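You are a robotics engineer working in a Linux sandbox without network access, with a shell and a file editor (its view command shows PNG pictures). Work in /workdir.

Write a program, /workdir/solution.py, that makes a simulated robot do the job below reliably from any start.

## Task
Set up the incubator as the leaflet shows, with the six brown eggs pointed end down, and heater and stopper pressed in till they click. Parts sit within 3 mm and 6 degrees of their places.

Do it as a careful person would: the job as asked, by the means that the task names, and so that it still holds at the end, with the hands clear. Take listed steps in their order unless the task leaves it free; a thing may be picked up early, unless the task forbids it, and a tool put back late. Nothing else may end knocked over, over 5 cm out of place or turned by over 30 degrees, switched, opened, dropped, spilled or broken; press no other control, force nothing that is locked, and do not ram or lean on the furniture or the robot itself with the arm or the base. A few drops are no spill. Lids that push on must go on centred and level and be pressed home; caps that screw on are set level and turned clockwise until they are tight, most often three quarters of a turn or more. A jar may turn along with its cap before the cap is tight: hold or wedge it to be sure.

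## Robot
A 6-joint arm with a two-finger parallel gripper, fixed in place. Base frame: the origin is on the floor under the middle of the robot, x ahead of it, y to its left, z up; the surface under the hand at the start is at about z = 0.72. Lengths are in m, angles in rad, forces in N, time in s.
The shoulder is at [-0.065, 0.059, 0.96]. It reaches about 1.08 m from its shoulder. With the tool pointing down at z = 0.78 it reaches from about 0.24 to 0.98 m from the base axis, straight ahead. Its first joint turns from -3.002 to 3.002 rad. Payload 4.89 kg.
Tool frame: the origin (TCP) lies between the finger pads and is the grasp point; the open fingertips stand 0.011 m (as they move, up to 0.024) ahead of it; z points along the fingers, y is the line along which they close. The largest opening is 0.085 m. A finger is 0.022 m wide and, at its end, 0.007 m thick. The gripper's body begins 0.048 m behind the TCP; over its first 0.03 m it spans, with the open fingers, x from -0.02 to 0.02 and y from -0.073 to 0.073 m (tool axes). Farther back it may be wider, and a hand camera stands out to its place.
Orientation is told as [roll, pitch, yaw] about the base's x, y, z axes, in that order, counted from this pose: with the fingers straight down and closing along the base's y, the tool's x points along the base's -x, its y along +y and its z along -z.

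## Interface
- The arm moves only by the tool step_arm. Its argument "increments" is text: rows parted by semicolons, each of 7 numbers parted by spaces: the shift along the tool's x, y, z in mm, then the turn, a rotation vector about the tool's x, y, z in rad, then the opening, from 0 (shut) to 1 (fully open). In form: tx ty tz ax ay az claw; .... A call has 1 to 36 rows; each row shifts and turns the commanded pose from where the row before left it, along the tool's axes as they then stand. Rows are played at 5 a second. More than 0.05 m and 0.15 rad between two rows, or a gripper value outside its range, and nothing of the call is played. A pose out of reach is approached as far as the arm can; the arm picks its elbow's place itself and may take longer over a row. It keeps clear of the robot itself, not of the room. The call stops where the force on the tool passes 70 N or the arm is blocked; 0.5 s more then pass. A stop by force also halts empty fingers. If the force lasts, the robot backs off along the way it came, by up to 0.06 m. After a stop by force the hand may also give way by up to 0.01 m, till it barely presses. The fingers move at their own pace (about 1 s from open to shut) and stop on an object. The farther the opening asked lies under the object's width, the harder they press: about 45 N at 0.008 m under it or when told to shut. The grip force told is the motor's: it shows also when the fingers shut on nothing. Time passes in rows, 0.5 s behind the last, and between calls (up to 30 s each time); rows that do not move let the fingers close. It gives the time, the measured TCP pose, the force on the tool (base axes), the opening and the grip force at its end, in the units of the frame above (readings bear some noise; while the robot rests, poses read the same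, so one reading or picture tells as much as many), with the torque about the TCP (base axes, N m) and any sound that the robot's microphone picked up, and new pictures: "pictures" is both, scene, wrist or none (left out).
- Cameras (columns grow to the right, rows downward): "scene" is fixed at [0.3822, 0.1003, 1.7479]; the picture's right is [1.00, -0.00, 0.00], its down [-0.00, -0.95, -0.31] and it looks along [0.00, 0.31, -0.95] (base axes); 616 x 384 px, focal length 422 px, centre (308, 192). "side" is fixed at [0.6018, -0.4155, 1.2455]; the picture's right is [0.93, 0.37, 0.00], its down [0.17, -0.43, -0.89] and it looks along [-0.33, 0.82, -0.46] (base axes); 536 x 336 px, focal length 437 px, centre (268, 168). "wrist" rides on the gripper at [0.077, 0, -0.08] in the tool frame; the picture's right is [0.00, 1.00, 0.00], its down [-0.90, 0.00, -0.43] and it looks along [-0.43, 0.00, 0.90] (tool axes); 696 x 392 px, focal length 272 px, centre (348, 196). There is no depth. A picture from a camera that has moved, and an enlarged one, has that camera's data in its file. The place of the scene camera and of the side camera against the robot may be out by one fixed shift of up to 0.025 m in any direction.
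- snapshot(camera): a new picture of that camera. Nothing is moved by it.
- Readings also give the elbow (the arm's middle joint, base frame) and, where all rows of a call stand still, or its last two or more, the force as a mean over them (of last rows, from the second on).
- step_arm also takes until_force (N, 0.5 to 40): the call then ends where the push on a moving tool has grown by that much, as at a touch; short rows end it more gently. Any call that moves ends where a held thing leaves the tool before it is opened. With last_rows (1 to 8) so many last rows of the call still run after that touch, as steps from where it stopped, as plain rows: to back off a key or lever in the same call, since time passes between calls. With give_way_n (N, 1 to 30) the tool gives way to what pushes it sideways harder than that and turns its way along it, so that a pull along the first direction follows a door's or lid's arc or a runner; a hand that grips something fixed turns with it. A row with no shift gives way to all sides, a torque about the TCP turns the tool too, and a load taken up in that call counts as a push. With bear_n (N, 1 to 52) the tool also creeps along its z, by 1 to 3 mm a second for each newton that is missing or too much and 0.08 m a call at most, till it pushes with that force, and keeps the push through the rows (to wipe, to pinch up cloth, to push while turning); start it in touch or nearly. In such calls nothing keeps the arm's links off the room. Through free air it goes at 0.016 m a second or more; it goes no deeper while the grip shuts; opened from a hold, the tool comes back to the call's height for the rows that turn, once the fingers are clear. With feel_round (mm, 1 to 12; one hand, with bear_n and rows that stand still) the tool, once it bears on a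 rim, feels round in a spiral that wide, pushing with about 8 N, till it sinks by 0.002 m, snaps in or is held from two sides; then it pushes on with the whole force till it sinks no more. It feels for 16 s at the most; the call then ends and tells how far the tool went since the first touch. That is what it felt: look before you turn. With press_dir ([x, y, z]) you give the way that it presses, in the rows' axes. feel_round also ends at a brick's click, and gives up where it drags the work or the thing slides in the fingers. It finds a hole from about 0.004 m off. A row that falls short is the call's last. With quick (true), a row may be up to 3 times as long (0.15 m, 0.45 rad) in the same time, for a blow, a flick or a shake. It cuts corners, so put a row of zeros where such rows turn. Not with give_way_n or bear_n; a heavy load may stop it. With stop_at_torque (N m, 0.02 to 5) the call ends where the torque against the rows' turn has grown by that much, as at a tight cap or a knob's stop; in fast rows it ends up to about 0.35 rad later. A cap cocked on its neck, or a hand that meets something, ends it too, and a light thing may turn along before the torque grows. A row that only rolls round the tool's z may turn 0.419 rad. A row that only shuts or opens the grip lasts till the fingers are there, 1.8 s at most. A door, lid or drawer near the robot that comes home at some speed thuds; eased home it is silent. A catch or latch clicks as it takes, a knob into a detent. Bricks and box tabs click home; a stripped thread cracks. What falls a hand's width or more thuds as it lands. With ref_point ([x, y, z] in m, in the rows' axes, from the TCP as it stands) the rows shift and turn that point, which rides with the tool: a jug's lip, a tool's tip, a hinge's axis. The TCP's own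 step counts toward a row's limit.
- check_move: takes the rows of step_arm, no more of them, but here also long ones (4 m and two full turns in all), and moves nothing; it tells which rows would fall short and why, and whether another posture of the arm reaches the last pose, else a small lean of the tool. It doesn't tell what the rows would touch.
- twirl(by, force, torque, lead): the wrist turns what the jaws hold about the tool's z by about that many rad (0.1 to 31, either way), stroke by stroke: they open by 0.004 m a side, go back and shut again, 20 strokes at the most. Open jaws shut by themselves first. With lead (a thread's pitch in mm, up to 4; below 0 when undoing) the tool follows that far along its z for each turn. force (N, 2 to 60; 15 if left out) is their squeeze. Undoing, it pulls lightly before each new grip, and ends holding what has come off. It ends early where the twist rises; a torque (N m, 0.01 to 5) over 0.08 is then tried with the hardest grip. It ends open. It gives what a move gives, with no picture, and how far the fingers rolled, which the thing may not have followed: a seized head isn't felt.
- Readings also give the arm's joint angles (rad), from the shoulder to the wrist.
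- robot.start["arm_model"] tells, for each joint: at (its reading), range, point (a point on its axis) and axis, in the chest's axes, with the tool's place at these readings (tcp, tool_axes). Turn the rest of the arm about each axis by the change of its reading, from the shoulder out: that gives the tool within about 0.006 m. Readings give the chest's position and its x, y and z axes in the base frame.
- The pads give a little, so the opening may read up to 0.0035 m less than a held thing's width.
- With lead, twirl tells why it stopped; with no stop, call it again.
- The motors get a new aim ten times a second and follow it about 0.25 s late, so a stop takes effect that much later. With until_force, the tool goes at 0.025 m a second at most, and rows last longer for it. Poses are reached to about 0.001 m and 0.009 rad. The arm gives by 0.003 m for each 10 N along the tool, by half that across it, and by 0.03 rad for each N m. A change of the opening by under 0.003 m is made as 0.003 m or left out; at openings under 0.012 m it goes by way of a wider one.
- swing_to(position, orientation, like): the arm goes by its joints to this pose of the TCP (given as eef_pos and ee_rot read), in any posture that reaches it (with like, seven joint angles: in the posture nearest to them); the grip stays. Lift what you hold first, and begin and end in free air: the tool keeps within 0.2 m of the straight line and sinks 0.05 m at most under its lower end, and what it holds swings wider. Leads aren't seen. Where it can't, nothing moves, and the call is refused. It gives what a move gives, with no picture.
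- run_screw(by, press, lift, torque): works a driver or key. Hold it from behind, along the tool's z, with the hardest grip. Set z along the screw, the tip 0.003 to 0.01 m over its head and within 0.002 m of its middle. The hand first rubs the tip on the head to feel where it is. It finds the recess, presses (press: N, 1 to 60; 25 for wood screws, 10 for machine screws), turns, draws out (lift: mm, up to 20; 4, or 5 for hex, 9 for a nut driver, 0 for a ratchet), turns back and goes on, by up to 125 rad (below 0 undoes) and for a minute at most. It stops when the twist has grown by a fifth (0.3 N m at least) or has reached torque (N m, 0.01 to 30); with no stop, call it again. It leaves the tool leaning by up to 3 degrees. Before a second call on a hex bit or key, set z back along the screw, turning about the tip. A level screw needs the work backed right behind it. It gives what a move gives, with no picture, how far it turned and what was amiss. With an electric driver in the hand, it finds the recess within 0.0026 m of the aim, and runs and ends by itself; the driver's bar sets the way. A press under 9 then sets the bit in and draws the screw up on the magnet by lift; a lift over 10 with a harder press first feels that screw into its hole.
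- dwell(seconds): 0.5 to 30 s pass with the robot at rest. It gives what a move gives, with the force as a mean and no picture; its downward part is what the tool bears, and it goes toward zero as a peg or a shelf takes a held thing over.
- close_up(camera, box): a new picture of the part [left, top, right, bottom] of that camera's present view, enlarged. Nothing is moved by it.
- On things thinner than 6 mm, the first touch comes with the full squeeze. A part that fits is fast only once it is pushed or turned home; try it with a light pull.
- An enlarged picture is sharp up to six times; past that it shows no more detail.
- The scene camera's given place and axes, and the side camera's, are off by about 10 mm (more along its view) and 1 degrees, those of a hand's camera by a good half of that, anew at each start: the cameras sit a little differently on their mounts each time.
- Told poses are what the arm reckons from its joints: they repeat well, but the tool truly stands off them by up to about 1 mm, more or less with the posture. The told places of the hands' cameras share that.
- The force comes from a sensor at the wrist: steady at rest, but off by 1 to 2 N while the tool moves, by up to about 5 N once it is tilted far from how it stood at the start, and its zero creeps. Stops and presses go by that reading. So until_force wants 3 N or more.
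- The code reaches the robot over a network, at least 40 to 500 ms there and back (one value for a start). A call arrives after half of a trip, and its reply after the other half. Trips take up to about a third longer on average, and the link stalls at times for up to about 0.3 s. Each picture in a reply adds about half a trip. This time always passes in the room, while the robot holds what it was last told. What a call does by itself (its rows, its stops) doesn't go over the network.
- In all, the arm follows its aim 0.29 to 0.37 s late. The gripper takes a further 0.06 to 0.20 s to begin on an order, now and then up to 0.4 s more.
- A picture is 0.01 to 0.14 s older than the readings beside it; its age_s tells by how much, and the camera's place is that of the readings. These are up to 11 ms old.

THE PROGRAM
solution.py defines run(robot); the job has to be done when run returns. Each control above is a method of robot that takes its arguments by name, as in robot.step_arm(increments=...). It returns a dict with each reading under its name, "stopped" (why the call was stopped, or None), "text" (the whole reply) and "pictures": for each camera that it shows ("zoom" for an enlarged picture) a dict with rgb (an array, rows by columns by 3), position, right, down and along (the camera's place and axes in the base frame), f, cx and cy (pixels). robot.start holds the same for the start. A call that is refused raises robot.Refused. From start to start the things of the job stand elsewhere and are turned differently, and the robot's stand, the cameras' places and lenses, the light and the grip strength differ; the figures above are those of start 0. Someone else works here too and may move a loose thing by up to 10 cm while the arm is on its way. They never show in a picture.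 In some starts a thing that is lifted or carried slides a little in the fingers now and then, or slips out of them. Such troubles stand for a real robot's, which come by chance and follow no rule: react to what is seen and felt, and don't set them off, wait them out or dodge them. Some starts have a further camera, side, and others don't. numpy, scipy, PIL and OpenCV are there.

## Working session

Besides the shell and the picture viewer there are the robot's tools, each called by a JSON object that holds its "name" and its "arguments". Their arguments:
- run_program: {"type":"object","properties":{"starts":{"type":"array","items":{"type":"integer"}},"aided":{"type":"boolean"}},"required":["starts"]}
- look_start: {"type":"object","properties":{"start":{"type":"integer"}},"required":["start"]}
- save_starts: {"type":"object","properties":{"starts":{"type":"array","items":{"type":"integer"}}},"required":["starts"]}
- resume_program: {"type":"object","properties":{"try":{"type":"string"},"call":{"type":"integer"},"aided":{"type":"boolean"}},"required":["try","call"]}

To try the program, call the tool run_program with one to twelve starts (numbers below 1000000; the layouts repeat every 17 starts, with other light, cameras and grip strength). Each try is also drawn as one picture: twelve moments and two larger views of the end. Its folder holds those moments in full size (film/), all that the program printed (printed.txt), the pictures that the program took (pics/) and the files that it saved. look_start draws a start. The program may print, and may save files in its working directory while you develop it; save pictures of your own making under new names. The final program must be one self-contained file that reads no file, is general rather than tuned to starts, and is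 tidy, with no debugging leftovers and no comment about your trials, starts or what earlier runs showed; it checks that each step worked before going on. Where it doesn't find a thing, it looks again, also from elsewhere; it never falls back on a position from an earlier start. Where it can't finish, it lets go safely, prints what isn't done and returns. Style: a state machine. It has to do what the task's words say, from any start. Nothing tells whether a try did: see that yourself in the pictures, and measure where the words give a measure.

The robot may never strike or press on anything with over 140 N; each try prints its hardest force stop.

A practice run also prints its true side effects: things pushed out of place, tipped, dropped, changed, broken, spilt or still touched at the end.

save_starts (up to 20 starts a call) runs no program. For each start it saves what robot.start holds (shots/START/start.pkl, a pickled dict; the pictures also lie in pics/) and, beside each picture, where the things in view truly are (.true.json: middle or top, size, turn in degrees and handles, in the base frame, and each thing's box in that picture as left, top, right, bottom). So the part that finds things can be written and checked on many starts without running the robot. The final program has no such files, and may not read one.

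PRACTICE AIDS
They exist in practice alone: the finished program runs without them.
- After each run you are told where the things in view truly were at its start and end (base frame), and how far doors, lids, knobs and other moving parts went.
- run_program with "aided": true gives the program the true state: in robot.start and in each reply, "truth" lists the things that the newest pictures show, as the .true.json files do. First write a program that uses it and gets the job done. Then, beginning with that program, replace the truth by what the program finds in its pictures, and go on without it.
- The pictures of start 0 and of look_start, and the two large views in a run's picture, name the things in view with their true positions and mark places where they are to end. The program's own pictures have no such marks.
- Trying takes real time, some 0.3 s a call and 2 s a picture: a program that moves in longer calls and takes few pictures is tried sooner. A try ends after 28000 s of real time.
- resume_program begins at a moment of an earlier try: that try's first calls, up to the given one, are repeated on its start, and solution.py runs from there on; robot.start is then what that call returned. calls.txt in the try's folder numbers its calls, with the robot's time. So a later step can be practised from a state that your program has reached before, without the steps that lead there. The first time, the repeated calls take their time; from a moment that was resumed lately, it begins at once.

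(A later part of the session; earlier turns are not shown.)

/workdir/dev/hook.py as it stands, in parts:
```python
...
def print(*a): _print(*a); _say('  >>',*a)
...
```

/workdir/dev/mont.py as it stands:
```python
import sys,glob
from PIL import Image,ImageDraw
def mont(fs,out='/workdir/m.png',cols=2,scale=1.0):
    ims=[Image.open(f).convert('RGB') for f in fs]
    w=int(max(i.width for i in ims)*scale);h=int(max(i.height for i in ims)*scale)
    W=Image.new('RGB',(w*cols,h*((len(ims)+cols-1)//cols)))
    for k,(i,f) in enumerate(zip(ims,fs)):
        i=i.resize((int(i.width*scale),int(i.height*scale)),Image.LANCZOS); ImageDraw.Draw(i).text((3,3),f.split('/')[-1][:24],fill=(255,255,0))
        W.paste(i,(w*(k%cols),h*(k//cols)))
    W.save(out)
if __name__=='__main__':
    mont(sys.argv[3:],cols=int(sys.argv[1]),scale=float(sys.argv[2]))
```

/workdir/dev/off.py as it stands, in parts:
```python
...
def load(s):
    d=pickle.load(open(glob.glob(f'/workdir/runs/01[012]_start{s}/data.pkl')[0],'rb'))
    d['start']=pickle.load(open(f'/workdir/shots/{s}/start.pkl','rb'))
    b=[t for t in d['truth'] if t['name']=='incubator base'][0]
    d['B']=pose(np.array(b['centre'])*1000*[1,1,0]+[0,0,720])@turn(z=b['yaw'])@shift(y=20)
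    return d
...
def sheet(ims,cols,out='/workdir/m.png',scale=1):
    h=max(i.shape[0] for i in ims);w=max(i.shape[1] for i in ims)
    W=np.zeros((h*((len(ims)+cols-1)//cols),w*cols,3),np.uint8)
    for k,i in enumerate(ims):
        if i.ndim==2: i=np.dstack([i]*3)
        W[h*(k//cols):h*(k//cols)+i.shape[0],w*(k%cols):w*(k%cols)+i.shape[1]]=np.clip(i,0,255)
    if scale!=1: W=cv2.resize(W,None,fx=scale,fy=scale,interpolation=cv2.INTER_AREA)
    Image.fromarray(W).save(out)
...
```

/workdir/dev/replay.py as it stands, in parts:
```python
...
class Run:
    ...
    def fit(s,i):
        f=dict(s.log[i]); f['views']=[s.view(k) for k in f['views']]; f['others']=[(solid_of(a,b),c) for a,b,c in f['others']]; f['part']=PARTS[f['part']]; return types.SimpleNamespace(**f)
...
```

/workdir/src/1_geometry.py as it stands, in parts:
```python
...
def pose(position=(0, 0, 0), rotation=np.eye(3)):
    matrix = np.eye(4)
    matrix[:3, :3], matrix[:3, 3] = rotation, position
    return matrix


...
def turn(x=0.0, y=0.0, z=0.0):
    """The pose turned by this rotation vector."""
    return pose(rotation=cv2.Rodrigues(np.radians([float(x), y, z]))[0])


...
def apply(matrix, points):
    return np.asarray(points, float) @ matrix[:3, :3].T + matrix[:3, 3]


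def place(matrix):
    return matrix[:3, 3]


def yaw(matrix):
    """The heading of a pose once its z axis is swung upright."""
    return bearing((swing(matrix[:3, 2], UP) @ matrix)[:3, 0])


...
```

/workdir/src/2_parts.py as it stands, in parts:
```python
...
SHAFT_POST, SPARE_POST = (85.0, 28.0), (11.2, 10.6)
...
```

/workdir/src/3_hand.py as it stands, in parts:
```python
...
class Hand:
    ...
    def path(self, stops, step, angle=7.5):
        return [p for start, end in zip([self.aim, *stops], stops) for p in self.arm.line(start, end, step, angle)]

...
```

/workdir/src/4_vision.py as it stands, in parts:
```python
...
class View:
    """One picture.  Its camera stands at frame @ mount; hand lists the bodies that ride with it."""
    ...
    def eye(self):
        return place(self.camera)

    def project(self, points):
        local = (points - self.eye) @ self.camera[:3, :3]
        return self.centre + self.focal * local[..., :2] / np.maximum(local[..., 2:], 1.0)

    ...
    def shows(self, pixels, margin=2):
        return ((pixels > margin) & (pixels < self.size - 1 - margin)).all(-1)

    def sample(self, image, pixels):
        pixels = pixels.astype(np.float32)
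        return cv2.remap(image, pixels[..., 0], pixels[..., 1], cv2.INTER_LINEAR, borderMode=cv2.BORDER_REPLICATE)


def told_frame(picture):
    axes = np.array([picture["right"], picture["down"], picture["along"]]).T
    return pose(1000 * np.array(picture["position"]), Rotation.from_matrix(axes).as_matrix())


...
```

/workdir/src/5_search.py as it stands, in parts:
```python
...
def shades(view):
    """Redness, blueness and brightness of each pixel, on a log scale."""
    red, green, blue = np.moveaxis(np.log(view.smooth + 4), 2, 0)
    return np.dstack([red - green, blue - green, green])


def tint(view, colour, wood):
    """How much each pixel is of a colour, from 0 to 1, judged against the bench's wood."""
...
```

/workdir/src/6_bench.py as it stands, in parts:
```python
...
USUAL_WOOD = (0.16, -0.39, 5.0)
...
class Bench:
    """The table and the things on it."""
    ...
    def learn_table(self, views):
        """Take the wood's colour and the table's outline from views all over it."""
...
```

```bash
cd /workdir && cat dev/hook.py dev/replay.py; ls runs | tail -20
```

```text
# ---- dev only
import pickle as _pk, time as _tm, traceback as _tb
np.set_printoptions(precision=2,suppress=True,linewidth=200)
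_LOG=[]; _VIEWS={}; _CUR={'state':'','t':0,'n':0,'truth':{}}
def _say(*a):
    open('log.txt','a').write(' '.join(str(x) for x in a)+'\n')
def _vkey(v):
    if not hasattr(v,'_k'):
        v._k=len(_VIEWS); _VIEWS[v._k]=dict(png=cv2.imencode('.png',v.rgb.astype(np.uint8))[1],f=v.focal,cx=v.centre[0]+.5,cy=v.centre[1]+.5,frame=v.frame)
    _VIEWS[v._k].update(camera=v.camera,hand=[(s.rings,s.blocks,a) for s,a in v.hand]); return v._k
_depth=[0]
def _wrapfit(fn,name):
    def g(part,guess,views,*a,**k):
        _depth[0]+=1
        leeway,reach,others=(a+((),))[:3] if name=='fit' else (None,)+(a+((),))[:2]
        try: f=fn(part,guess,views,*a,**k)
        finally: _depth[0]-=1
        if _depth[0]==0:
            g0=guess[0] if isinstance(guess,list) else guess
            _LOG.append(dict(state=_CUR['state'],part=part.name,guess=guess,views=[_vkey(v) for v in views],leeway=leeway,reach=reach,others=[(s.rings,s.blocks,a) for s,a in others],at=f.at,support=f.support,n=_CUR['n']))
            if _CUR['state'] not in('survey','find_base','calibrate'):
                _say(f'   fit#{len(_LOG)-1} {part.name} sup {f.support:.2f} seen {f.seen:.2f} at',apply(f.at,part.solid.middle),'moved',apply(f.at,part.solid.middle)-apply(g0,part.solid.middle),f'tilt {tilt(f.at):.1f} turned',turn_vector(f.at@inv(g0)))
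        return f
    return g
fit_edges=_wrapfit(fit_edges,"fit"); settle=_wrapfit(settle,"settle"); refit=_wrapfit(refit,"fit")
_sits=Bench.sits
def _s(self,thing,step):
    r=_sits(self,thing,step)
    if self.of_kind(step.host,True) and self.over_base(thing.middle):
        o,t,w=self.misfit(thing,step); _say('   sits',thing.part.name,r,o,f'tilt {t:.1f} twist {w:.1f}')
    return r
Bench.sits=_s
_de=Job.dial_error
def _d(self):
    r=_de(self); _say('   dial',r); return r
Job.dial_error=_d
_follow=Load.follow
def _f(self,view,tool):
    h0=self.held; _depth[0]+=1; seen=[]; g=globals(); bo=g['best_of']
    def spy(x):
        r=bo(x); seen.append(r); return r
    g['best_of']=spy
    try: r=_follow(self,view,tool)
    finally: g['best_of']=bo; _depth[0]-=1
    _LOG.append(dict(state='load',part=self.part.name,guess=tool@h0,views=[_vkey(view)],leeway=None,reach=0,others=[],at=tool@self.held,support=0,n=_CUR['n'],tool=tool))
    m=self.part.solid.middle
    _say(f'   load#{len(_LOG)-1}',*[f'[{f.support:.2f} {apply(inv(tool)@f.at,m)-apply(h0,m)} {turn_vector(inv(tool)@f.at@inv(h0))[1]:.1f}]' for f in seen],f'slide {r:.1f}')
    return r
Load.follow=_f
class _Spy:
    def __init__(s,r): s._r=r; s.start=r.start; s.Refused=r.Refused
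    def __getattr__(s,name):
        def call(**k):
            r=getattr(s._r,name)(**k); _CUR['n']+=1
            if 'time' in r: _CUR['t']=r['time']
            if r.get('truth'): _CUR['truth']=r['truth']
            if name!='step_arm' and r.get('heard'): _say('   heard',name,r['heard'])
            if name=='step_arm':
                odd=[l for l in r['text'].split('\n') if not l.startswith(('time','eef_pos','ee_rot','force:','wrist_torque','gripper_width','finger_force','joint angles','elbow','chest','mean force','joints allow'))]
                opts={a:b for a,b in k.items() if a!='increments'}
                if r['stopped'] or opts or any(w in r['text'] for w in('heard','reach')): _say(f"   call{_CUR['n']} t{r['time']:.0f}",opts,'pos',1000*np.array(r['eef_pos']),'F',r['force'],f"w{1000*r['gripper_width']:.1f}/{r['finger_force']:.0f}",'|'.join(odd).replace('the force on the tool changed by as much as was asked; the commanded pose now lies on the row\'s line, as far along as the tool got','F')[:400])
            return r
        return call
def _states():
    for st in State:
        n=st.name.lower()
        if hasattr(Job,n):
            def mk(fn,n):
                def g(self):
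                    _CUR['state']=n; _say(f"{n.upper()} call{_CUR['n']} t{_CUR['t']:.0f}",self.thing.part.name if self.thing else '',f'w{self.hand.opening:.1f}/{self.hand.squeeze:.0f}',(f'lean{self.hold.lean} o{self.hold.opening} g{self.hold.grip.width}/{self.hold.grip.depth}' if n=='grasp' else ''))
                    return fn(self)
                return g
            setattr(Job,n,mk(getattr(Job,n),n))
_states(); _run=run; _print=print
def print(*a): _print(*a); _say('  >>',*a)
def run(robot):
    try: _run(_Spy(robot))
    except Exception: print(_tb.format_exc())
    finally:
        if _CUR['truth']: print('TRUTH',[(t['name'].split()[-1],t.get('tilt')) for t in _CUR['truth']])
        _pk.dump((_LOG,_VIEWS),open('fits.pkl','wb'))
exec(open('/workdir/dev/off.py').read())
PARTS={p.name:p for p in [*NAMES.values(),HOOP,LEAFLET]}
def solid_of(r,b): return Solid(r,b)
class Run:
    def __init__(s,name):
        s.dir=sorted(glob.glob(f'/workdir/runs/*{name}'))[-1]; s.log,s.raw=pickle.load(open(s.dir+'/fits.pkl','rb'))
    def view(s,k):
        r=s.raw[k]; v=View(dict(r,rgb=cv2.imdecode(r['png'],1)),r['frame'],hand=[(solid_of(a,b),c) for a,b,c in r['hand']]); v.camera=r['camera']; return v
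    def fit(s,i):
        f=dict(s.log[i]); f['views']=[s.view(k) for k in f['views']]; f['others']=[(solid_of(a,b),c) for a,b,c in f['others']]; f['part']=PARTS[f['part']]; return types.SimpleNamespace(**f)
def overlay(f,at=None,part=None):
    part=part or f.part; at=f.at if at is None else at; ims=[]
    for v in f.views:
        im=v.rgb.astype(np.uint8).copy(); t=Trace(part,at,v,f.others)
        if len(t.points):
            t.match(at,.5); miss,_=t.misses(apply(at,t.points)); ok=(t.weights>0)&(abs(miss)<max(.35,.8/t.scale))
            for p,o in zip(t.pixels,ok): cv2.circle(im,(int(round(p[0]*16)),int(round(p[1]*16))),20,(0,255,0) if o else (255,0,0),-1,cv2.LINE_AA,4)
        ims.append(im)
    return ims
if __name__=='__main__' and len(sys.argv)>2 and sys.argv[0].endswith('replay.py'):
    r=Run(sys.argv[1]); ims=[im for i in sys.argv[2:] for im in overlay(r.fit(int(i)))]
    sheet(ims,2 if len(ims)<=4 else 3,scale=1 if len(ims)<=4 else .8)
024_start21
025_start21
026_start21
027_start24
028_start24
028_start25
028_start26
028_start30
029_start100
029_start101
029_start102
029_start103
029_start104
029_start105
029_start106
029_start107
029_start108
029_start112
029_start113
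029_start114
```

```bash
cd /workdir && ls runs/029_start102 runs/029_start102/film; grep -n "INSPECT.*thermometer" runs/029_start102/log.txt; awk '/CHOOSE/{c++} c>=12' runs/029_start102/log.txt | cut -c1-260 | sed -n 1,110p
```

```text
runs/029_start102:
calls.txt
film
film.png
fits.pkl
log.txt
pics
printed.txt
solution.py

runs/029_start102/film:
00_0s.png
01_44s.png
02_66s.png
03_105s.png
04_149s.png
05_189s.png
06_265s.png
07_329s.png
08_460s.png
09_671s.png
10_747s.png
11_873s.png
280:INSPECT call367 t533 thermometer w85.2/0 
284:INSPECT call377 t547 thermometer w85.2/0 
297:INSPECT call398 t622 thermometer w42.3/0 
309:INSPECT call420 t658 thermometer w85.2/0 
322:INSPECT call443 t709 thermometer w85.2/0 
CHOOSE call324 t466 dome w84.9/0 
INSPECT call324 t466 heater w84.9/0 
   fit#159 heater sup 1.00 seen 1.00 at [ 99.15 492.94 739.57] moved [-0.35  0.25 -1.09] tilt 10.4 turned [ 7.83 -6.8  -4.58]
   fit#160 heater sup 0.89 seen 1.00 at [ 99.32 492.79 739.68] moved [ 0.17 -0.15  0.12] tilt 11.6 turned [ 8.39 -7.98 -1.72]
GRASP call331 t477 heater w84.9/0 lean0 o70 g56/10
   fit#161 heater sup 0.87 seen 1.00 at [ 99.41 492.79 739.56] moved [ 0.08  0.   -0.12] tilt 11.5 turned [  8.93  -7.34 -10.35]
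   fit#162 heater sup 0.80 seen 1.00 at [ 99.62 492.75 739.39] moved [ 0.21 -0.05 -0.17] tilt 11.5 turned [ 0.   -0.   -0.73]
   call335 t484 {'until_force': 5} pos [ 97.1 489.7 754.7] F [-0.2, -0.2, 0.4] w69.9/0 
CARRY call339 t491 heater w54.0/24 
INSERT call341 t494 heater w54.0/23 
   load#163 [0.83 [-0.    0.21  0.26] 0.0] [0.83 [-0.03  0.19  0.13] 0.3] slide 0.3
   fit#164 base sup 0.60 seen 0.11 at [379.32 447.25 743.94] moved [-0.27 -0.25 -0.  ] tilt 0.0 turned [ 0.   -0.    0.09]
   fit#165 dome sup 0.82 seen 0.58 at [394.03 461.55 806.56] moved [ 0.08 -0.37  0.01] tilt 0.0 turned [-0.    0.    0.01]
   call344 t496 {'until_force': 6} pos [393.9 461.4 892.4] F [-0.2, 0.1, -0.3] w54.0/24 
   call346 t501 {'until_force': 6} pos [394.1 461.4 879.8] F [-0.4, 0.0, 4.8] w54.0/24 
VERIFY call348 t505 heater w64.8/0 
   fit#166 base sup 0.00 seen 0.00 at [379.58 447.5  743.95] moved [0. 0. 0.] tilt 0.0 turned [-0.  0. -0.]
   fit#167 dome sup 1.00 seen 0.32 at [393.45 461.19 806.55] moved [-0.57 -0.36 -0.02] tilt 0.0 turned [-0.    0.   -0.01]
   fit#168 heater sup 0.93 seen 1.00 at [393.8  461.23 864.32] moved [0.35 0.04 1.47] tilt 0.0 turned [-0.    0.   -1.16]
   sits heater True [0.15 0.32 1.47] tilt 0.0 twist 0.0
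PRESS call352 t508 heater w85.2/0 
   call355 t514 {'until_force': 10} pos [393.6 460.8 914.4] F [0.3, 0.1, 0.5] w0.0/32 
   call357 t517 {'until_force': 4} pos [393.8 460.7 904. ] F [0.2, 0.0, 0.6] w0.0/32 stopped in row 8: F
   call358 t520 {'bear_n': 12} pos [394.  461.  903.8] F [-1.7, -1.0, 12.3] w0.0/30 
   call359 t522 {'bear_n': 20} pos [394.  461.2 903.7] F [-3.4, -2.8, 21.5] w0.0/30 
   call360 t525 {'bear_n': 28} pos [394.  461.2 903.7] F [-4.5, -3.7, 28.6] w0.0/30 
   call361 t527 {'bear_n': 36} pos [393.4 460.9 902.7] F [-5.9, -5.0, 35.6] w0.0/29 heard: snap
VERIFY call363 t530 heater w0.0/32 
   fit#169 base sup 0.00 seen 0.00 at [379.58 447.5  743.95] moved [0. 0. 0.] tilt 0.0 turned [-0.  0. -0.]
   fit#170 dome sup 1.00 seen 0.32 at [393.94 461.35 806.54] moved [ 0.48  0.16 -0.  ] tilt 0.0 turned [ 0. -0.  0.]
   fit#171 heater sup 0.99 seen 0.94 at [393.98 461.55 862.93] moved [0.04 0.2  0.09] tilt 0.0 turned [0.   0.   0.29]
   sits heater True [-0.16  0.14  0.09] tilt 0.0 twist 0.0
CHOOSE call367 t533 heater w85.2/0 
INSPECT call367 t533 thermometer w85.2/0 
  >> something has changed near the thermometer
SURVEY call369 t536 thermometer w85.2/0 
CHOOSE call377 t547 thermometer w85.2/0 
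INSPECT call377 t547 thermometer w85.2/0 
   fit#184 thermometer sup 0.91 seen 0.82 at [158.66 398.22 736.92] moved [-0.62 -0.13 -0.98] tilt 90.0 turned [0.  0.  1.2]
   fit#185 thermometer sup 0.93 seen 0.82 at [158.68 398.14 736.64] moved [ 0.03 -0.08 -0.28] tilt 90.0 turned [ 0.    0.   -0.04]
GRASP call384 t568 thermometer w85.2/0 lean-90 o48 g34/8
   fit#186 thermometer sup 0.93 seen 0.83 at [158.74 398.15 736.62] moved [ 0.05  0.01 -0.03] tilt 90.0 turned [ 0.01  0.   -0.  ]
   fit#187 thermometer sup 0.94 seen 0.85 at [158.87 398.2  736.59] moved [ 0.13  0.05 -0.03] tilt 90.0 turned [ 0.    0.   -0.01]
   call388 t604 {'until_force': 5} pos [165.  369.5 751.2] F [-0.1, 0.0, 0.7] w48.3/0 
CARRY call391 t609 thermometer w33.6/31 
SET_ASIDE call391 t609 thermometer w33.6/31 
   load#188 [0.98 [-0.    0.05  0.1 ] 0.0] [0.98 [-0.75  0.06  0.54] -0.2] slide 0.1
   call395 t616 {'until_force': 10} pos [225.1 538.9 767.2] F [0.0, 0.2, 0.4] w33.6/31 
   call396 t618 {'until_force': 4} pos [225.8 538.6 758. ] F [0.1, 0.0, 0.5] w33.6/32 stopped in row 12: F
CHOOSE call398 t622 thermometer w42.3/0 
INSPECT call398 t622 thermometer w42.3/0 
   fit#189 thermometer sup 0.80 seen 0.82 at [240.54 561.43 732.83] moved [ 2.59  1.15 -3.51] tilt 69.8 turned [-3.14  7.29  2.2 ]
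   fit#190 thermometer sup 0.92 seen 0.84 at [240.48 561.53 733.7 ] moved [-0.07  0.1   0.87] tilt 69.9 turned [-8.16 -2.93  1.87]
GRASP call405 t632 thermometer w85.2/0 lean-30 o48 g34/8
   call408 t641 {'until_force': 10} pos [210.9 501.8 790.6] F [-0.2, -0.2, 0.8] w48.0/0 
   fit#191 thermometer sup 0.93 seen 0.77 at [240.47 561.53 733.7 ] moved [-0.   -0.    0.01] tilt 69.9 turned [-2.46  8.77 -2.1 ]
   fit#192 thermometer sup 0.96 seen 0.57 at [239.5  561.9  733.78] moved [-0.97  0.37  0.08] tilt 69.9 turned [-0.    0.    1.85]
   call410 t643 {'until_force': 5} pos [212.6 504.4 788.7] F [0.2, 0.0, 1.5] w48.0/0 stopped in row 3: F
  >> grasp: the fingers met something at the thermometer
RECOVER call410 t643 thermometer w48.0/0 
SURVEY call412 t647 thermometer w56.1/0 
CHOOSE call420 t658 thermometer w85.2/0 
INSPECT call420 t658 thermometer w85.2/0 
   call422 t674 {'until_force': 10} pos [269.2 624.3 862.7] F [-0.2, 0.0, 0.0] w85.2/0 
   fit#207 thermometer sup 0.63 seen 0.83 at [242.56 565.48 725.31] moved [ 4.02 -2.07 -5.82] tilt 76.0 turned [ 0.   -0.   -7.97]
   fit#208 thermometer sup 0.92 seen 0.83 at [241.38 564.15 733.66] moved [-1.17 -1.34  8.36] tilt 69.9 turned [-2.87  8.08 -3.14]
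GRASP call428 t682 thermometer w85.2/0 lean-40 o48 g34/8
   call431 t691 {'until_force': 10} pos [215.2 512.8 796.3] F [-0.3, -0.3, 1.1] w48.0/0 
   fit#209 thermometer sup 0.91 seen 0.80 at [241.32 564.1  733.78] moved [-0.06 -0.05  0.12] tilt 69.9 turned [-7.91 -2.34  1.76]
   fit#210 thermometer sup 0.92 seen 0.68 at [241.06 563.83 733.99] moved [-0.26 -0.27  0.21] tilt 69.9 turned [ 0.   -0.    0.06]
   call433 t693 {'until_force': 5} pos [217.  517.3 790.1] F [-0.5, 0.6, 2.2] w48.0/0 stopped in row 5: F
  >> grasp: the fingers met something at the thermometer
RECOVER call433 t693 thermometer w48.0/0 
SURVEY call435 t697 thermometer w56.1/0 
CHOOSE call443 t709 thermometer w85.2/0 
INSPECT call443 t709 thermometer w85.2/0 
   call445 t722 {'until_force': 10} pos [272.6 621.3 865. ] F [-0.2, -0.1, 0.4] w85.2/0 
   fit#225 thermometer sup 0.63 seen 0.83 at [242.21 565.89 732.88] moved [ 0.06  0.2  -1.54] tilt 76.0 turned [-0.    0.   -0.91]
   fit#226 thermometer sup 0.92 seen 0.84 at [241.63 564.36 733.81] moved [-0.58 -1.53  0.92] tilt 69.9 turned [ 1.27 16.29 -4.71]
GRASP call451 t730 thermometer w85.2/0 lean-40 o48 g34/8
   call454 t740 {'until_force': 10} pos [225.  508.6 794.6] F [-0.4, -0.3, 1.0] w48.0/0 
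   fit#227 thermometer sup 0.92 seen 0.80 at [241.61 564.39 733.68] moved [-0.02  0.03 -0.12] tilt 69.9 turned [-4.07  5.44 -0.95]
   fit#228 thermometer sup 0.91 seen 0.69 at [241.77 564.33 733.52] moved [ 0.16 -0.06 -0.17] tilt 69.9 turned [ 0.   -0.   -0.51]
   call456 t744 {'until_force': 5} pos [229.3 532.9 757.2] F [0.7, 0.3, 3.8] w48.0/0 
CARRY call459 t749 thermometer w33.9/31 
INSERT call461 t754 thermometer w33.9/31 
   load#229 [1.00 [-2.55 -0.05  3.06] 0.0] [0.91 [-2.96 -0.05  2.72] -0.6] slide 4.0
   fit#230 base sup 0.50 seen 0.12 at [379.71 447.54 743.95] moved [0.12 0.04 0.  ] tilt 0.0 turned [-0.    0.    0.01]
   fit#231 heater sup 0.00 seen 0.00 at [393.98 461.55 862.93] moved [0. 0. 0.] tilt 0.0 turned [-0. -0.  0.]
   call464 t756 {'until_force': 6} pos [401.4 468.7 963. ] F [1.0, 0.1, 0.3] w33.9/31 
   call466 t764 {'until_force': 6} pos [400.4 468.2 904.3] F [0.9, 0.6, 0.0] w33.9/31 
VERIFY call468 t768 thermometer w42.3/0 
   fit#232 base sup 0.00 seen 0.00 at [379.58 447.5  743.95] moved [0. 0. 0.] tilt 0.0 turned [-0.  0. -0.]
   fit#233 heater sup 0.97 seen 0.88 at [394.24 462.22 863.02] moved [0.26 0.67 0.08] tilt 0.0 turned [ 0. -0. -0.]
   fit#234 thermometer sup 0.99 seen 0.59 at [394.41 462.41 856.64] moved [0.17 0.19 0.02] tilt 0.3 turned [0.09 0.32 6.7 ]
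   sits thermometer True [-0.19  0.17  0.02] tilt 0.3 twist 0.0
   dial 4.165993592872837
TURN_DIAL call472 t771 thermometer w85.2/0 
   dial 4.165993592872837
   call474 t776 {'until_force': 5} pos [394.2 461.9 904.7] F [-0.2, 0.1, 0.3] w46.5/0 
VERIFY call479 t784 thermometer w45.9/0 
   fit#235 base sup 0.00 seen 0.00 at [379.58 447.5  743.95] moved [0. 0. 0.] tilt 0.0 turned [-0.  0. -0.]
   fit#236 heater sup 0.99 seen 0.88 at [393.67 462.19 863.17] moved [-0.57 -0.03  0.16] tilt 0.0 turned [ 0. -0. -0.]
   fit#237 thermometer sup 0.97 seen 0.62 at [394.38 462.37 856.57] moved [ 0.71  0.18 -0.2 ] tilt 0.0 turned [-0.    0.   -0.71]
   sits thermometer True [-0.18  0.71 -0.2 ] tilt 0.0 twist 0.0
   dial -0.3340064071271627
CHOOSE call483 t787 thermometer w84.9/0 
INSPECT call483 t787 stopper w84.9/0 
   call485 t792 {'until_force': 10} pos [394.7 301.2 855.8] F [0.1, 0.1, 0.2] w84.9/0 
   fit#238 stopper sup 1.00 seen 1.00 at [318.2  265.56 730.77] moved [-0.1   0.91  1.59] tilt 0.0 turned [-0.  -0.   0.4]
```

```bash
cd /workdir && python3 dev/mont.py 2 1 runs/029_start102/film/09_671s.png runs/029_start102/film/10_747s.png runs/029_start102/film/08_460s.png runs/029_start102/film/11_873s.png; cat runs/029_start102/printed.txt; sed -n 405,412p runs/029_start102/calls.txt | cut -c1-200
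```

```text
something has changed near the thermometer
grasp: the fingers met something at the thermometer
grasp: the fingers met something at the thermometer
review: a pose was out of reach
the incubator is set up
TRUTH [('base', 0), ('pot', 0), ('pot', 0), ('thermometer', 0), ('egg', 0), ('egg', 1), ('dome', 0), ('egg', 0), ('egg', 0), ('carrier', 0), ('egg', 0), ('shaft', 0), ('egg', 0), ('heater', 0), ('stopper', 0), ('board', 0)]
405 631.9 s close_up
406 634.4 s check_move
407 638.1 s step_arm
408 640.8 s step_arm
409 640.9 s close_up
410 642.7 s step_arm
411 644.5 s step_arm
412 646.6 s step_arm
```

View /workdir/m.png

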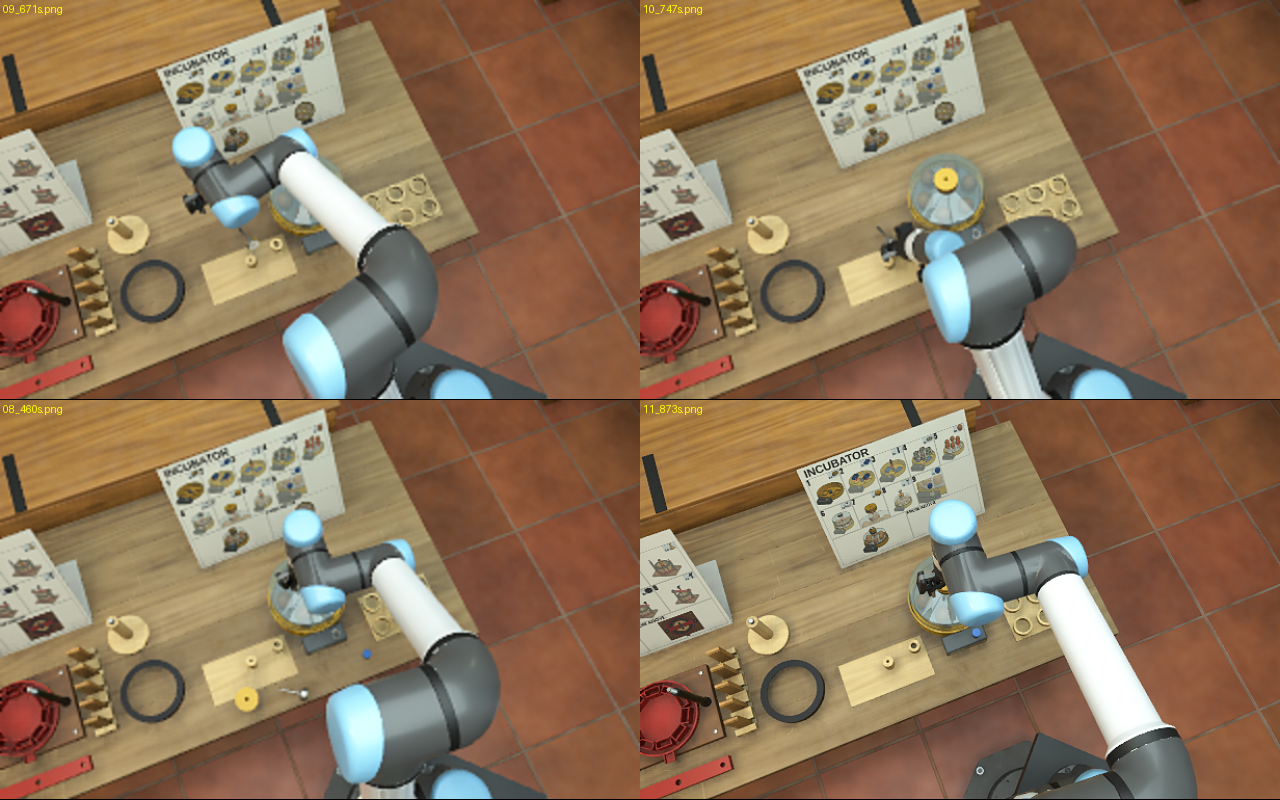

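```bash
cd /workdir && cat dev/off.py | head -60; cat > t.py <<'E'
exec(open('/workdir/dev/replay.py').read())
r=Run('029_start102')
for i,f in enumerate(r.log):
    if f['part'] in('parts board',) : print(i,f['state'],f['n'],place(f['at']),round(yaw(f['at']),1),round(f['support'],2))
f=r.fit(192)
for s,a in f.others:
    if len(s.rings)==2 and len(s.blocks)==1: print(place(a),yaw(a),apply(a,(*SPARE_POST,45)),apply(a,(*SHAFT_POST,30)))
E
python3 t.py; python3 - <<'E'
import json,glob
for t in json.load(open(glob.glob('/workdir/shots/0/pics/*scene.true.json')[0])): 
    if 'board' in str(t): print(t)
E
```

```text
# offline harness: python3 -c "exec(open('dev/off.py').read()); ..."
import glob, pickle, json, time, sys, types
exec(''.join(open(f).read() for f in sorted(glob.glob('/workdir/src/[0-9]*.py'))))
from PIL import Image
np.set_printoptions(precision=2,suppress=True,linewidth=200)
NAMES={'incubator base':BASE,'blue water pot':POT,'stem thermometer':THERMOMETER,'brown egg':EGG,'clear dome':DOME,'white egg carrier':CARRIER,'black drive shaft':SHAFT,'yellow heater':HEATER,'blue filler stopper':STOPPER,'wooden egg stand':STAND,'incubator parts board':BOARD}
def load(s):
    d=pickle.load(open(glob.glob(f'/workdir/runs/01[012]_start{s}/data.pkl')[0],'rb'))
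    d['start']=pickle.load(open(f'/workdir/shots/{s}/start.pkl','rb'))
    b=[t for t in d['truth'] if t['name']=='incubator base'][0]
    d['B']=pose(np.array(b['centre'])*1000*[1,1,0]+[0,0,720])@turn(z=b['yaw'])@shift(y=20)
    return d
def views_of(d,tag,mount):
    return [View(l,l['frame'],mount,[(gripper(round(l['opening'])),l['hand'])]) for l in d['log'] if l['tag']==tag]
def draw(view,things,colour=(0,255,0),img=None,others=(),k=1):
    img=cv2.resize(view.rgb.astype(np.uint8),None,fx=k,fy=k,interpolation=cv2.INTER_CUBIC) if img is None else img
    for part,at in things:
        t=Trace(part,at,view,others)
        for p in (view.project(apply(at,t.points))+.5)*k-.5: cv2.circle(img,(int(round(p[0]*16)),int(round(p[1]*16))),12,colour,-1,cv2.LINE_AA,4)
    return img
def sheet(ims,cols,out='/workdir/m.png',scale=1):
    h=max(i.shape[0] for i in ims);w=max(i.shape[1] for i in ims)
    W=np.zeros((h*((len(ims)+cols-1)//cols),w*cols,3),np.uint8)
    for k,i in enumerate(ims):
        if i.ndim==2: i=np.dstack([i]*3)
        W[h*(k//cols):h*(k//cols)+i.shape[0],w*(k%cols):w*(k%cols)+i.shape[1]]=np.clip(i,0,255)
    if scale!=1: W=cv2.resize(W,None,fx=scale,fy=scale,interpolation=cv2.INTER_AREA)
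    Image.fromarray(W).save(out)
def cal_of(d):
    if d['start'] is load14['start'] if False else False: pass
    return d['base'],d['mount']
def true_things(d):
    out=[]
    for t in d['truth']:
        if t['name'] not in NAMES: continue
        p=NAMES[t['name']]; c=1000*np.array(t['centre']); h=1000*t['size'][2]
        if p is BASE: at=d['B']
        elif t['tilt']<20: at=pose(c-[0,0,h/2])@turn(z=t['yaw'])
        else: at=None
        out.append((p,c,at,t))
    return out
```

```bash
cd /workdir && cat > t.py <<'E'
exec(open('/workdir/dev/replay.py').read())
import os
from collections import Counter
for d in sorted(glob.glob('runs/02[89]_*')):
    r=Run(os.path.basename(d))
    out={}
    for f in r.log:
        if f['state']=='survey' and f['part'] in('parts board','egg stand','iron hoop','leaflet'):
            out.setdefault(f['n'],{}).setdefault(f['part'],[]).append(round(float(f['support']),2))
    print(d,[{k.split()[-1]:max(v) for k,v in o.items()} for o in out.values()])
E
python3 t.py
```

```text
runs/028_start24 [{'leaflet': 0.98, 'hoop': 0.9, 'board': 0.81, 'stand': 0.79}, {'leaflet': 1.0, 'hoop': 0.79, 'board': 0.87, 'stand': 0.86}]
runs/028_start25 [{'leaflet': 1.0, 'hoop': 0.93, 'board': 0.82, 'stand': 0.82}, {'leaflet': 1.0, 'hoop': 0.82, 'board': 0.85, 'stand': 0.87}]
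runs/028_start26 [{'leaflet': 0.98, 'hoop': 0.88, 'board': 0.82, 'stand': 0.71}]
runs/028_start30 [{'leaflet': 1.0, 'hoop': 0.88, 'board': 0.85, 'stand': 0.84}]
runs/029_start100 [{'leaflet': 1.0, 'hoop': 0.94, 'stand': 0.71}, {'leaflet': 1.0, 'hoop': 0.79, 'board': 0.87, 'stand': 0.76}, {'leaflet': 1.0, 'hoop': 0.96, 'stand': 0.73}, {'leaflet': 1.0, 'hoop': 0.9, 'stand': 0.76}]
runs/029_start101 [{'leaflet': 1.0, 'hoop': 0.87, 'board': 0.82, 'stand': 0.77}, {'leaflet': 1.0, 'hoop': 0.83, 'board': 0.87, 'stand': 0.87}]
runs/029_start102 [{'leaflet': 0.96, 'hoop': 0.88, 'stand': 0.7}, {'leaflet': 1.0, 'hoop': 0.77, 'stand': 0.71}, {'leaflet': 1.0, 'hoop': 0.9, 'stand': 0.68}, {'leaflet': 1.0, 'hoop': 0.9, 'stand': 0.71}, {'leaflet': 1.0, 'hoop': 0.78, 'stand': 0.75}]
runs/029_start103 [{'leaflet': 1.0, 'hoop': 0.88, 'board': 0.85, 'stand': 0.77}]
runs/029_start104 [{'leaflet': 1.0, 'hoop': 0.84, 'board': 0.81, 'stand': 0.72}]
runs/029_start105 [{'leaflet': 0.26, 'hoop': 0.25, 'board': 0.8, 'stand': 0.79}, {'leaflet': 0.37, 'hoop': 0.26, 'board': 0.85, 'stand': 0.74}, {'leaflet': 0.35, 'hoop': 0.32, 'board': 0.86, 'stand': 0.9}, {'leaflet': 0.0, 'hoop': 0.27, 'board': 0.87, 'stand': 0.97}, {'leaflet': 0.35, 'hoop': 0.27, 'board': 0.89, 'stand': 0.97}, {'leaflet': 0.19, 'hoop': 0.27, 'board': 0.85, 'stand': 0.97}, {'leaflet': 0.0, 'hoop': 0.31, 'board': 0.89, 'stand': 0.98}, {'leaflet': 0.33, 'hoop': 0.27, 'board': 0.9, 'stand': 0.97}, {'leaflet': 0.15, 'hoop': 0.2, 'board': 0.86, 'stand': 0.98}, {'leaflet': 0.0, 'hoop': 0.4, 'board': 0.87, 'stand': 0.97}, {'leaflet': 0.35, 'hoop': 0.28, 'board': 0.88, 'stand': 0.97}, {'leaflet': 0.15, 'hoop': 0.21, 'board': 0.88, 'stand': 0.97}, {'leaflet': 0.0, 'hoop': 0.29, 'board': 0.89, 'stand': 0.97}, {'leaflet': 0.26, 'hoop': 0.23, 'board':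 0.9, 'stand': 0.97}]
runs/029_start106 [{'leaflet': 1.0, 'hoop': 0.88, 'board': 0.84, 'stand': 0.8}, {'leaflet': 1.0, 'hoop': 0.75, 'board': 0.86, 'stand': 0.8}, {'leaflet': 0.99, 'hoop': 0.92, 'board': 0.84, 'stand': 0.78}, {'leaflet': 1.0, 'hoop': 0.92, 'board': 0.87, 'stand': 0.84}, {'leaflet': 1.0, 'hoop': 0.81, 'board': 0.85, 'stand': 0.84}, {'leaflet': 1.0, 'hoop': 0.94, 'board': 0.85, 'stand': 0.79}, {'leaflet': 1.0, 'hoop': 0.85, 'board': 0.84, 'stand': 0.81}, {'leaflet': 1.0, 'hoop': 0.77, 'board': 0.88, 'stand': 0.82}, {'leaflet': 1.0, 'hoop': 0.92, 'board': 0.88, 'stand': 0.77}, {'leaflet': 1.0, 'hoop': 0.86, 'board': 0.87, 'stand': 0.83}, {'leaflet': 1.0, 'hoop': 0.75, 'board': 0.86, 'stand': 0.83}, {'leaflet': 0.97, 'hoop': 0.94, 'board': 0.86, 'stand': 0.77}, {'leaflet': 1.0, 'hoop': 0.9, 'board': 0.86, 'stand': 0.83}, {'leaflet': 1.0, 'hoop': 0.73, 'board': 0.85, 'stand': 0.81}]
runs/029_start107 [{'leaflet': 1.0, 'hoop': 0.88, 'board': 0.83, 'stand': 0.78}, {'leaflet': 1.0, 'hoop': 0.78, 'board': 0.87, 'stand': 0.89}, {'leaflet': 1.0, 'hoop': 0.94, 'board': 0.84, 'stand': 0.82}]
runs/029_start108 [{'leaflet': 1.0, 'hoop': 0.87, 'board': 0.81, 'stand': 0.82}, {'leaflet': 0.85, 'hoop': 0.8, 'board': 0.86, 'stand': 0.81}, {'leaflet': 0.99, 'hoop': 0.89, 'board': 0.88, 'stand': 0.83}]
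runs/029_start112 [{'leaflet': 1.0, 'hoop': 0.88, 'board': 0.85, 'stand': 0.81}, {'leaflet': 1.0, 'hoop': 0.77, 'board': 0.86, 'stand': 0.89}]
runs/029_start113 [{'leaflet': 1.0, 'hoop': 0.9, 'board': 0.81, 'stand': 0.72}]
runs/029_start114 [{'leaflet': 0.99, 'hoop': 0.84, 'board': 0.81, 'stand': 0.77}, {'leaflet': 1.0, 'hoop': 0.8, 'board': 0.86, 'stand': 0.91}]
```

```bash
cd /workdir && cat > t.py <<'E'
exec(open('/workdir/dev/replay.py').read())
import os
ims=[]
for d in sorted(glob.glob('runs/02[89]_*')):
    if '105' in d: continue
    r=Run(os.path.basename(d))
    i=[k for k,f in enumerate(r.log) if f['state']=='survey'][0]
    f=r.fit(i)
    base=[x for x in r.log if x['state']=='calibrate'][-1]
    cal=max([x for x in r.log if x['state']=='calibrate'],key=lambda x:x['support'])
    b=Bench(cal['at']); b.learn_table(f.views)
    st=max([x for x in r.log if x['part']=='egg stand' and x['n']==f.n],key=lambda x:x['support'])['at']
    s=int(d.split('start')[1])%17
    T=json.load(open(f'shots/{s}/pics/000_scene.true.json')) if os.path.exists(f'shots/{s}/pics/000_scene.true.json') else json.load(open(glob.glob(f'shots/{s}/pics/*scene.true.json')[0]))
    T=T if isinstance(T,list) else T['things']
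    t=[t for t in T if 'board' in t['name']][0]
    at=pose((t['centre'][0]*1000,t['centre'][1]*1000,720))@turn(z=t['yaw'])
    pts=apply(at,[(x,y,6) for x in range(-100,101,10) for y in (-45,-40,45)])
    sh=np.vstack([v.sample(shades(v),v.project(pts)[None])[0][v.shows(v.project(pts))] for v in f.views])
    print(d,'wood',b.wood,'board-wood',np.median(sh,axis=0)-b.wood)
    if d[-3:] in('100','102','104'): ims+= [v.rgb for v in f.views[1:3]]
sheet(ims,2,scale=.9)
E
python3 t.py
```

```text
Traceback (most recent call last):
  File "/workdir/t.py", line 16, in <module>
    t=[t for t in T if 'board' in t['name']][0]
      ~~~~~~~~~~~~~~~~~~~~~~~~~~~~~~~~~~~~~~^^^
IndexError: list index out of range
```

View /workdir/m.png

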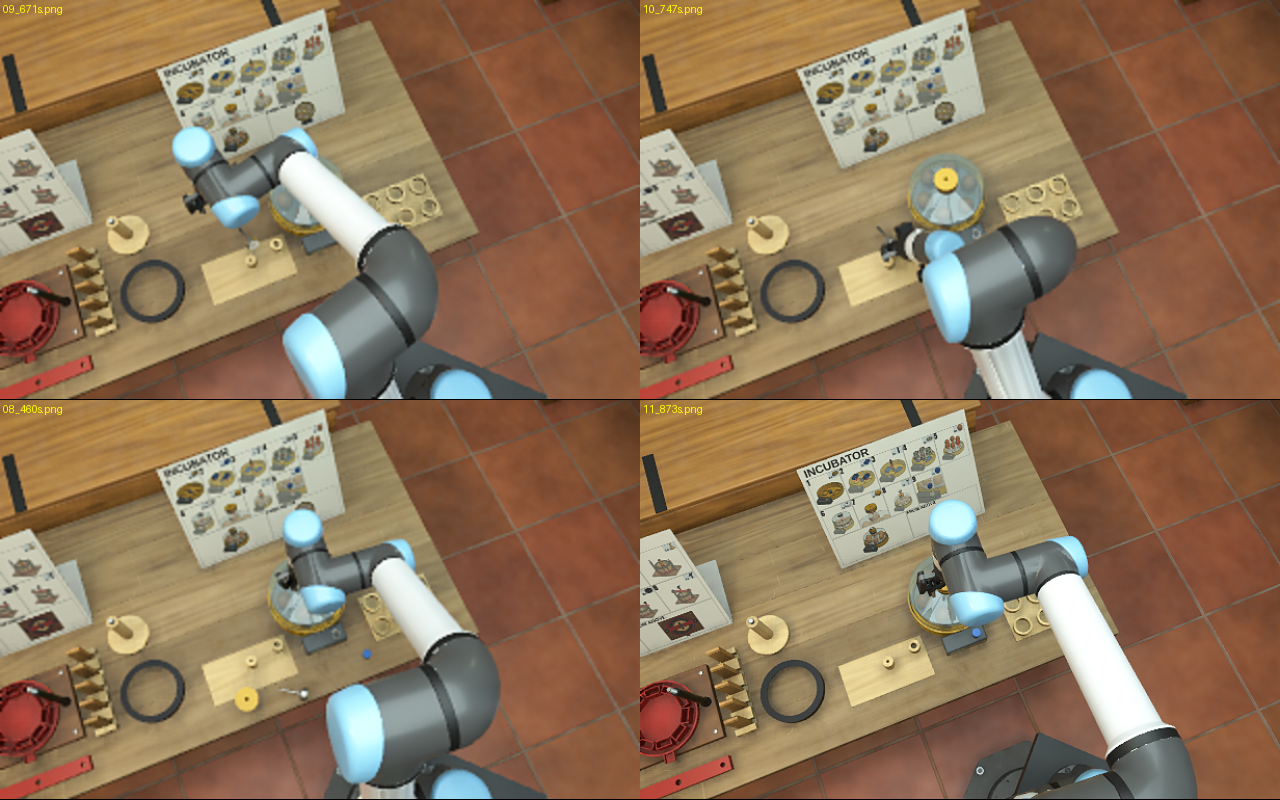

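```bash
cd /workdir && cat > dev/truth.py <<'E'
def truth_of(s):
    out={}
    for k in (s%17,s%17+17):
        for f in glob.glob(f'/workdir/shots/{k}/pics/*.true.json'):
            T=json.load(open(f)); T=T if isinstance(T,list) else T['things']
            for t in T: out[(t['name'],tuple(np.round(t['centre'],2)))]=t
    return list(out.values())
E
python3 - <<'E'
import re
s=open('/workdir/t.py').read()
s=s.replace("import os\n","import os\nexec(open('dev/truth.py').read())\n")
s=re.sub(r"    T=json.load.*\n    T=T if.*\n","    T=truth_of(s)\n",s)
s=s.replace("    t=[t for t in T if 'board' in t['name']][0]\n","    t=[t for t in T if 'board' in t['name']]\n    if not t: continue\n    t=t[0]\n")
open('/workdir/t.py','w').write(s)
E
python3 t.py
```

```text
runs/028_start26 wood [ 0.18 -0.41  4.87] board-wood [-0.03  0.    0.39]
runs/028_start30 wood [ 0.15 -0.4   4.99] board-wood [-0.04  0.01  0.38]
runs/029_start100 wood [ 0.17 -0.38  5.1 ] board-wood [-0.1   0.04  0.37]
runs/029_start101 wood [ 0.2  -0.43  4.99] board-wood [-0.07  0.03  0.35]
runs/029_start102 wood [ 0.13 -0.35  5.26] board-wood [-0.13  0.09  0.29]
runs/029_start103 wood [ 0.12 -0.36  5.03] board-wood [-0.06  0.02  0.38]
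runs/029_start107 wood [ 0.18 -0.43  4.85] board-wood [-0.04 -0.    0.36]
runs/029_start108 wood [ 0.16 -0.41  4.97] board-wood [-0.05  0.01  0.41]
runs/029_start112 wood [ 0.17 -0.4   4.87] board-wood [-0.04  0.    0.46]
runs/029_start113 wood [ 0.16 -0.37  5.  ] board-wood [-0.06 -0.    0.44]
runs/029_start114 wood [ 0.21 -0.45  4.78] board-wood [-0.04  0.    0.4 ]
```

```bash
cd /workdir && cat > t.py <<'E'
exec(open('/workdir/dev/replay.py').read())
import os
exec(open('dev/truth.py').read())
rows=[]
for d in glob.glob('shots/*/start.pkl'):
    st=pickle.load(open(d,'rb')); p=st['pictures']['wrist']; v=View(p,told_frame(p)); sh=shades(v).reshape(-1,3)
    w=np.array(USUAL_WOOD)
    for tol in (.2,.08): w=np.median(sh[norm((sh-w)[:,:2],axis=1)<tol],axis=0)
    rows.append((w[2],d.split('/')[1],w))
rows.sort(key=lambda r:r[0]); print([(r[1],round(float(r[0]),2)) for r in rows])
ims=[]
for d in sorted(glob.glob('runs/029_*')):
    if d[-3:] not in('100','102','114'): continue
    r=Run(os.path.basename(d))
    i=[k for k,f in enumerate(r.log) if f['state']=='survey'][0]
    f=r.fit(i)
    cal=max([x for x in r.log if x['state']=='calibrate'],key=lambda x:x['support'])
    b=Bench(cal['at']); b.learn_table(f.views)
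    v=f.views[2] if norm(f.views[2].eye[:2]-(50,520))<norm(f.views[1].eye[:2]-(50,520)) else f.views[1]
    ims+=[v.rgb,255*tint(v,'yellow',b.wood),255*tint(v,'pale',b.wood)]
sheet(ims,3,scale=.7)
E
python3 t.py
```

```text
[('1007', 4.75), ('9', 4.77), ('29', 4.79), ('0', 4.8), ('39', 4.8), ('5', 4.8), ('33', 4.81), ('7', 4.82), ('16', 4.84), ('8', 4.85), ('20', 4.87), ('15', 4.87), ('14', 4.88), ('5001', 4.89), ('40', 4.89), ('26', 4.89), ('11', 4.9), ('13', 4.9), ('10', 4.91), ('30', 4.92), ('4', 4.93), ('35', 4.93), ('34', 4.93), ('38', 4.93), ('1', 4.95), ('23', 4.95), ('3', 4.96), ('19', 4.97), ('12', 4.98), ('2', 4.99), ('32', 5.0), ('37', 5.0), ('27', 5.0), ('28', 5.01), ('18', 5.01), ('17', 5.02), ('24', 5.02), ('31', 5.02), ('22', 5.04), ('6', 5.08), ('25', 5.09), ('36', 5.14), ('21', 5.2)]
```

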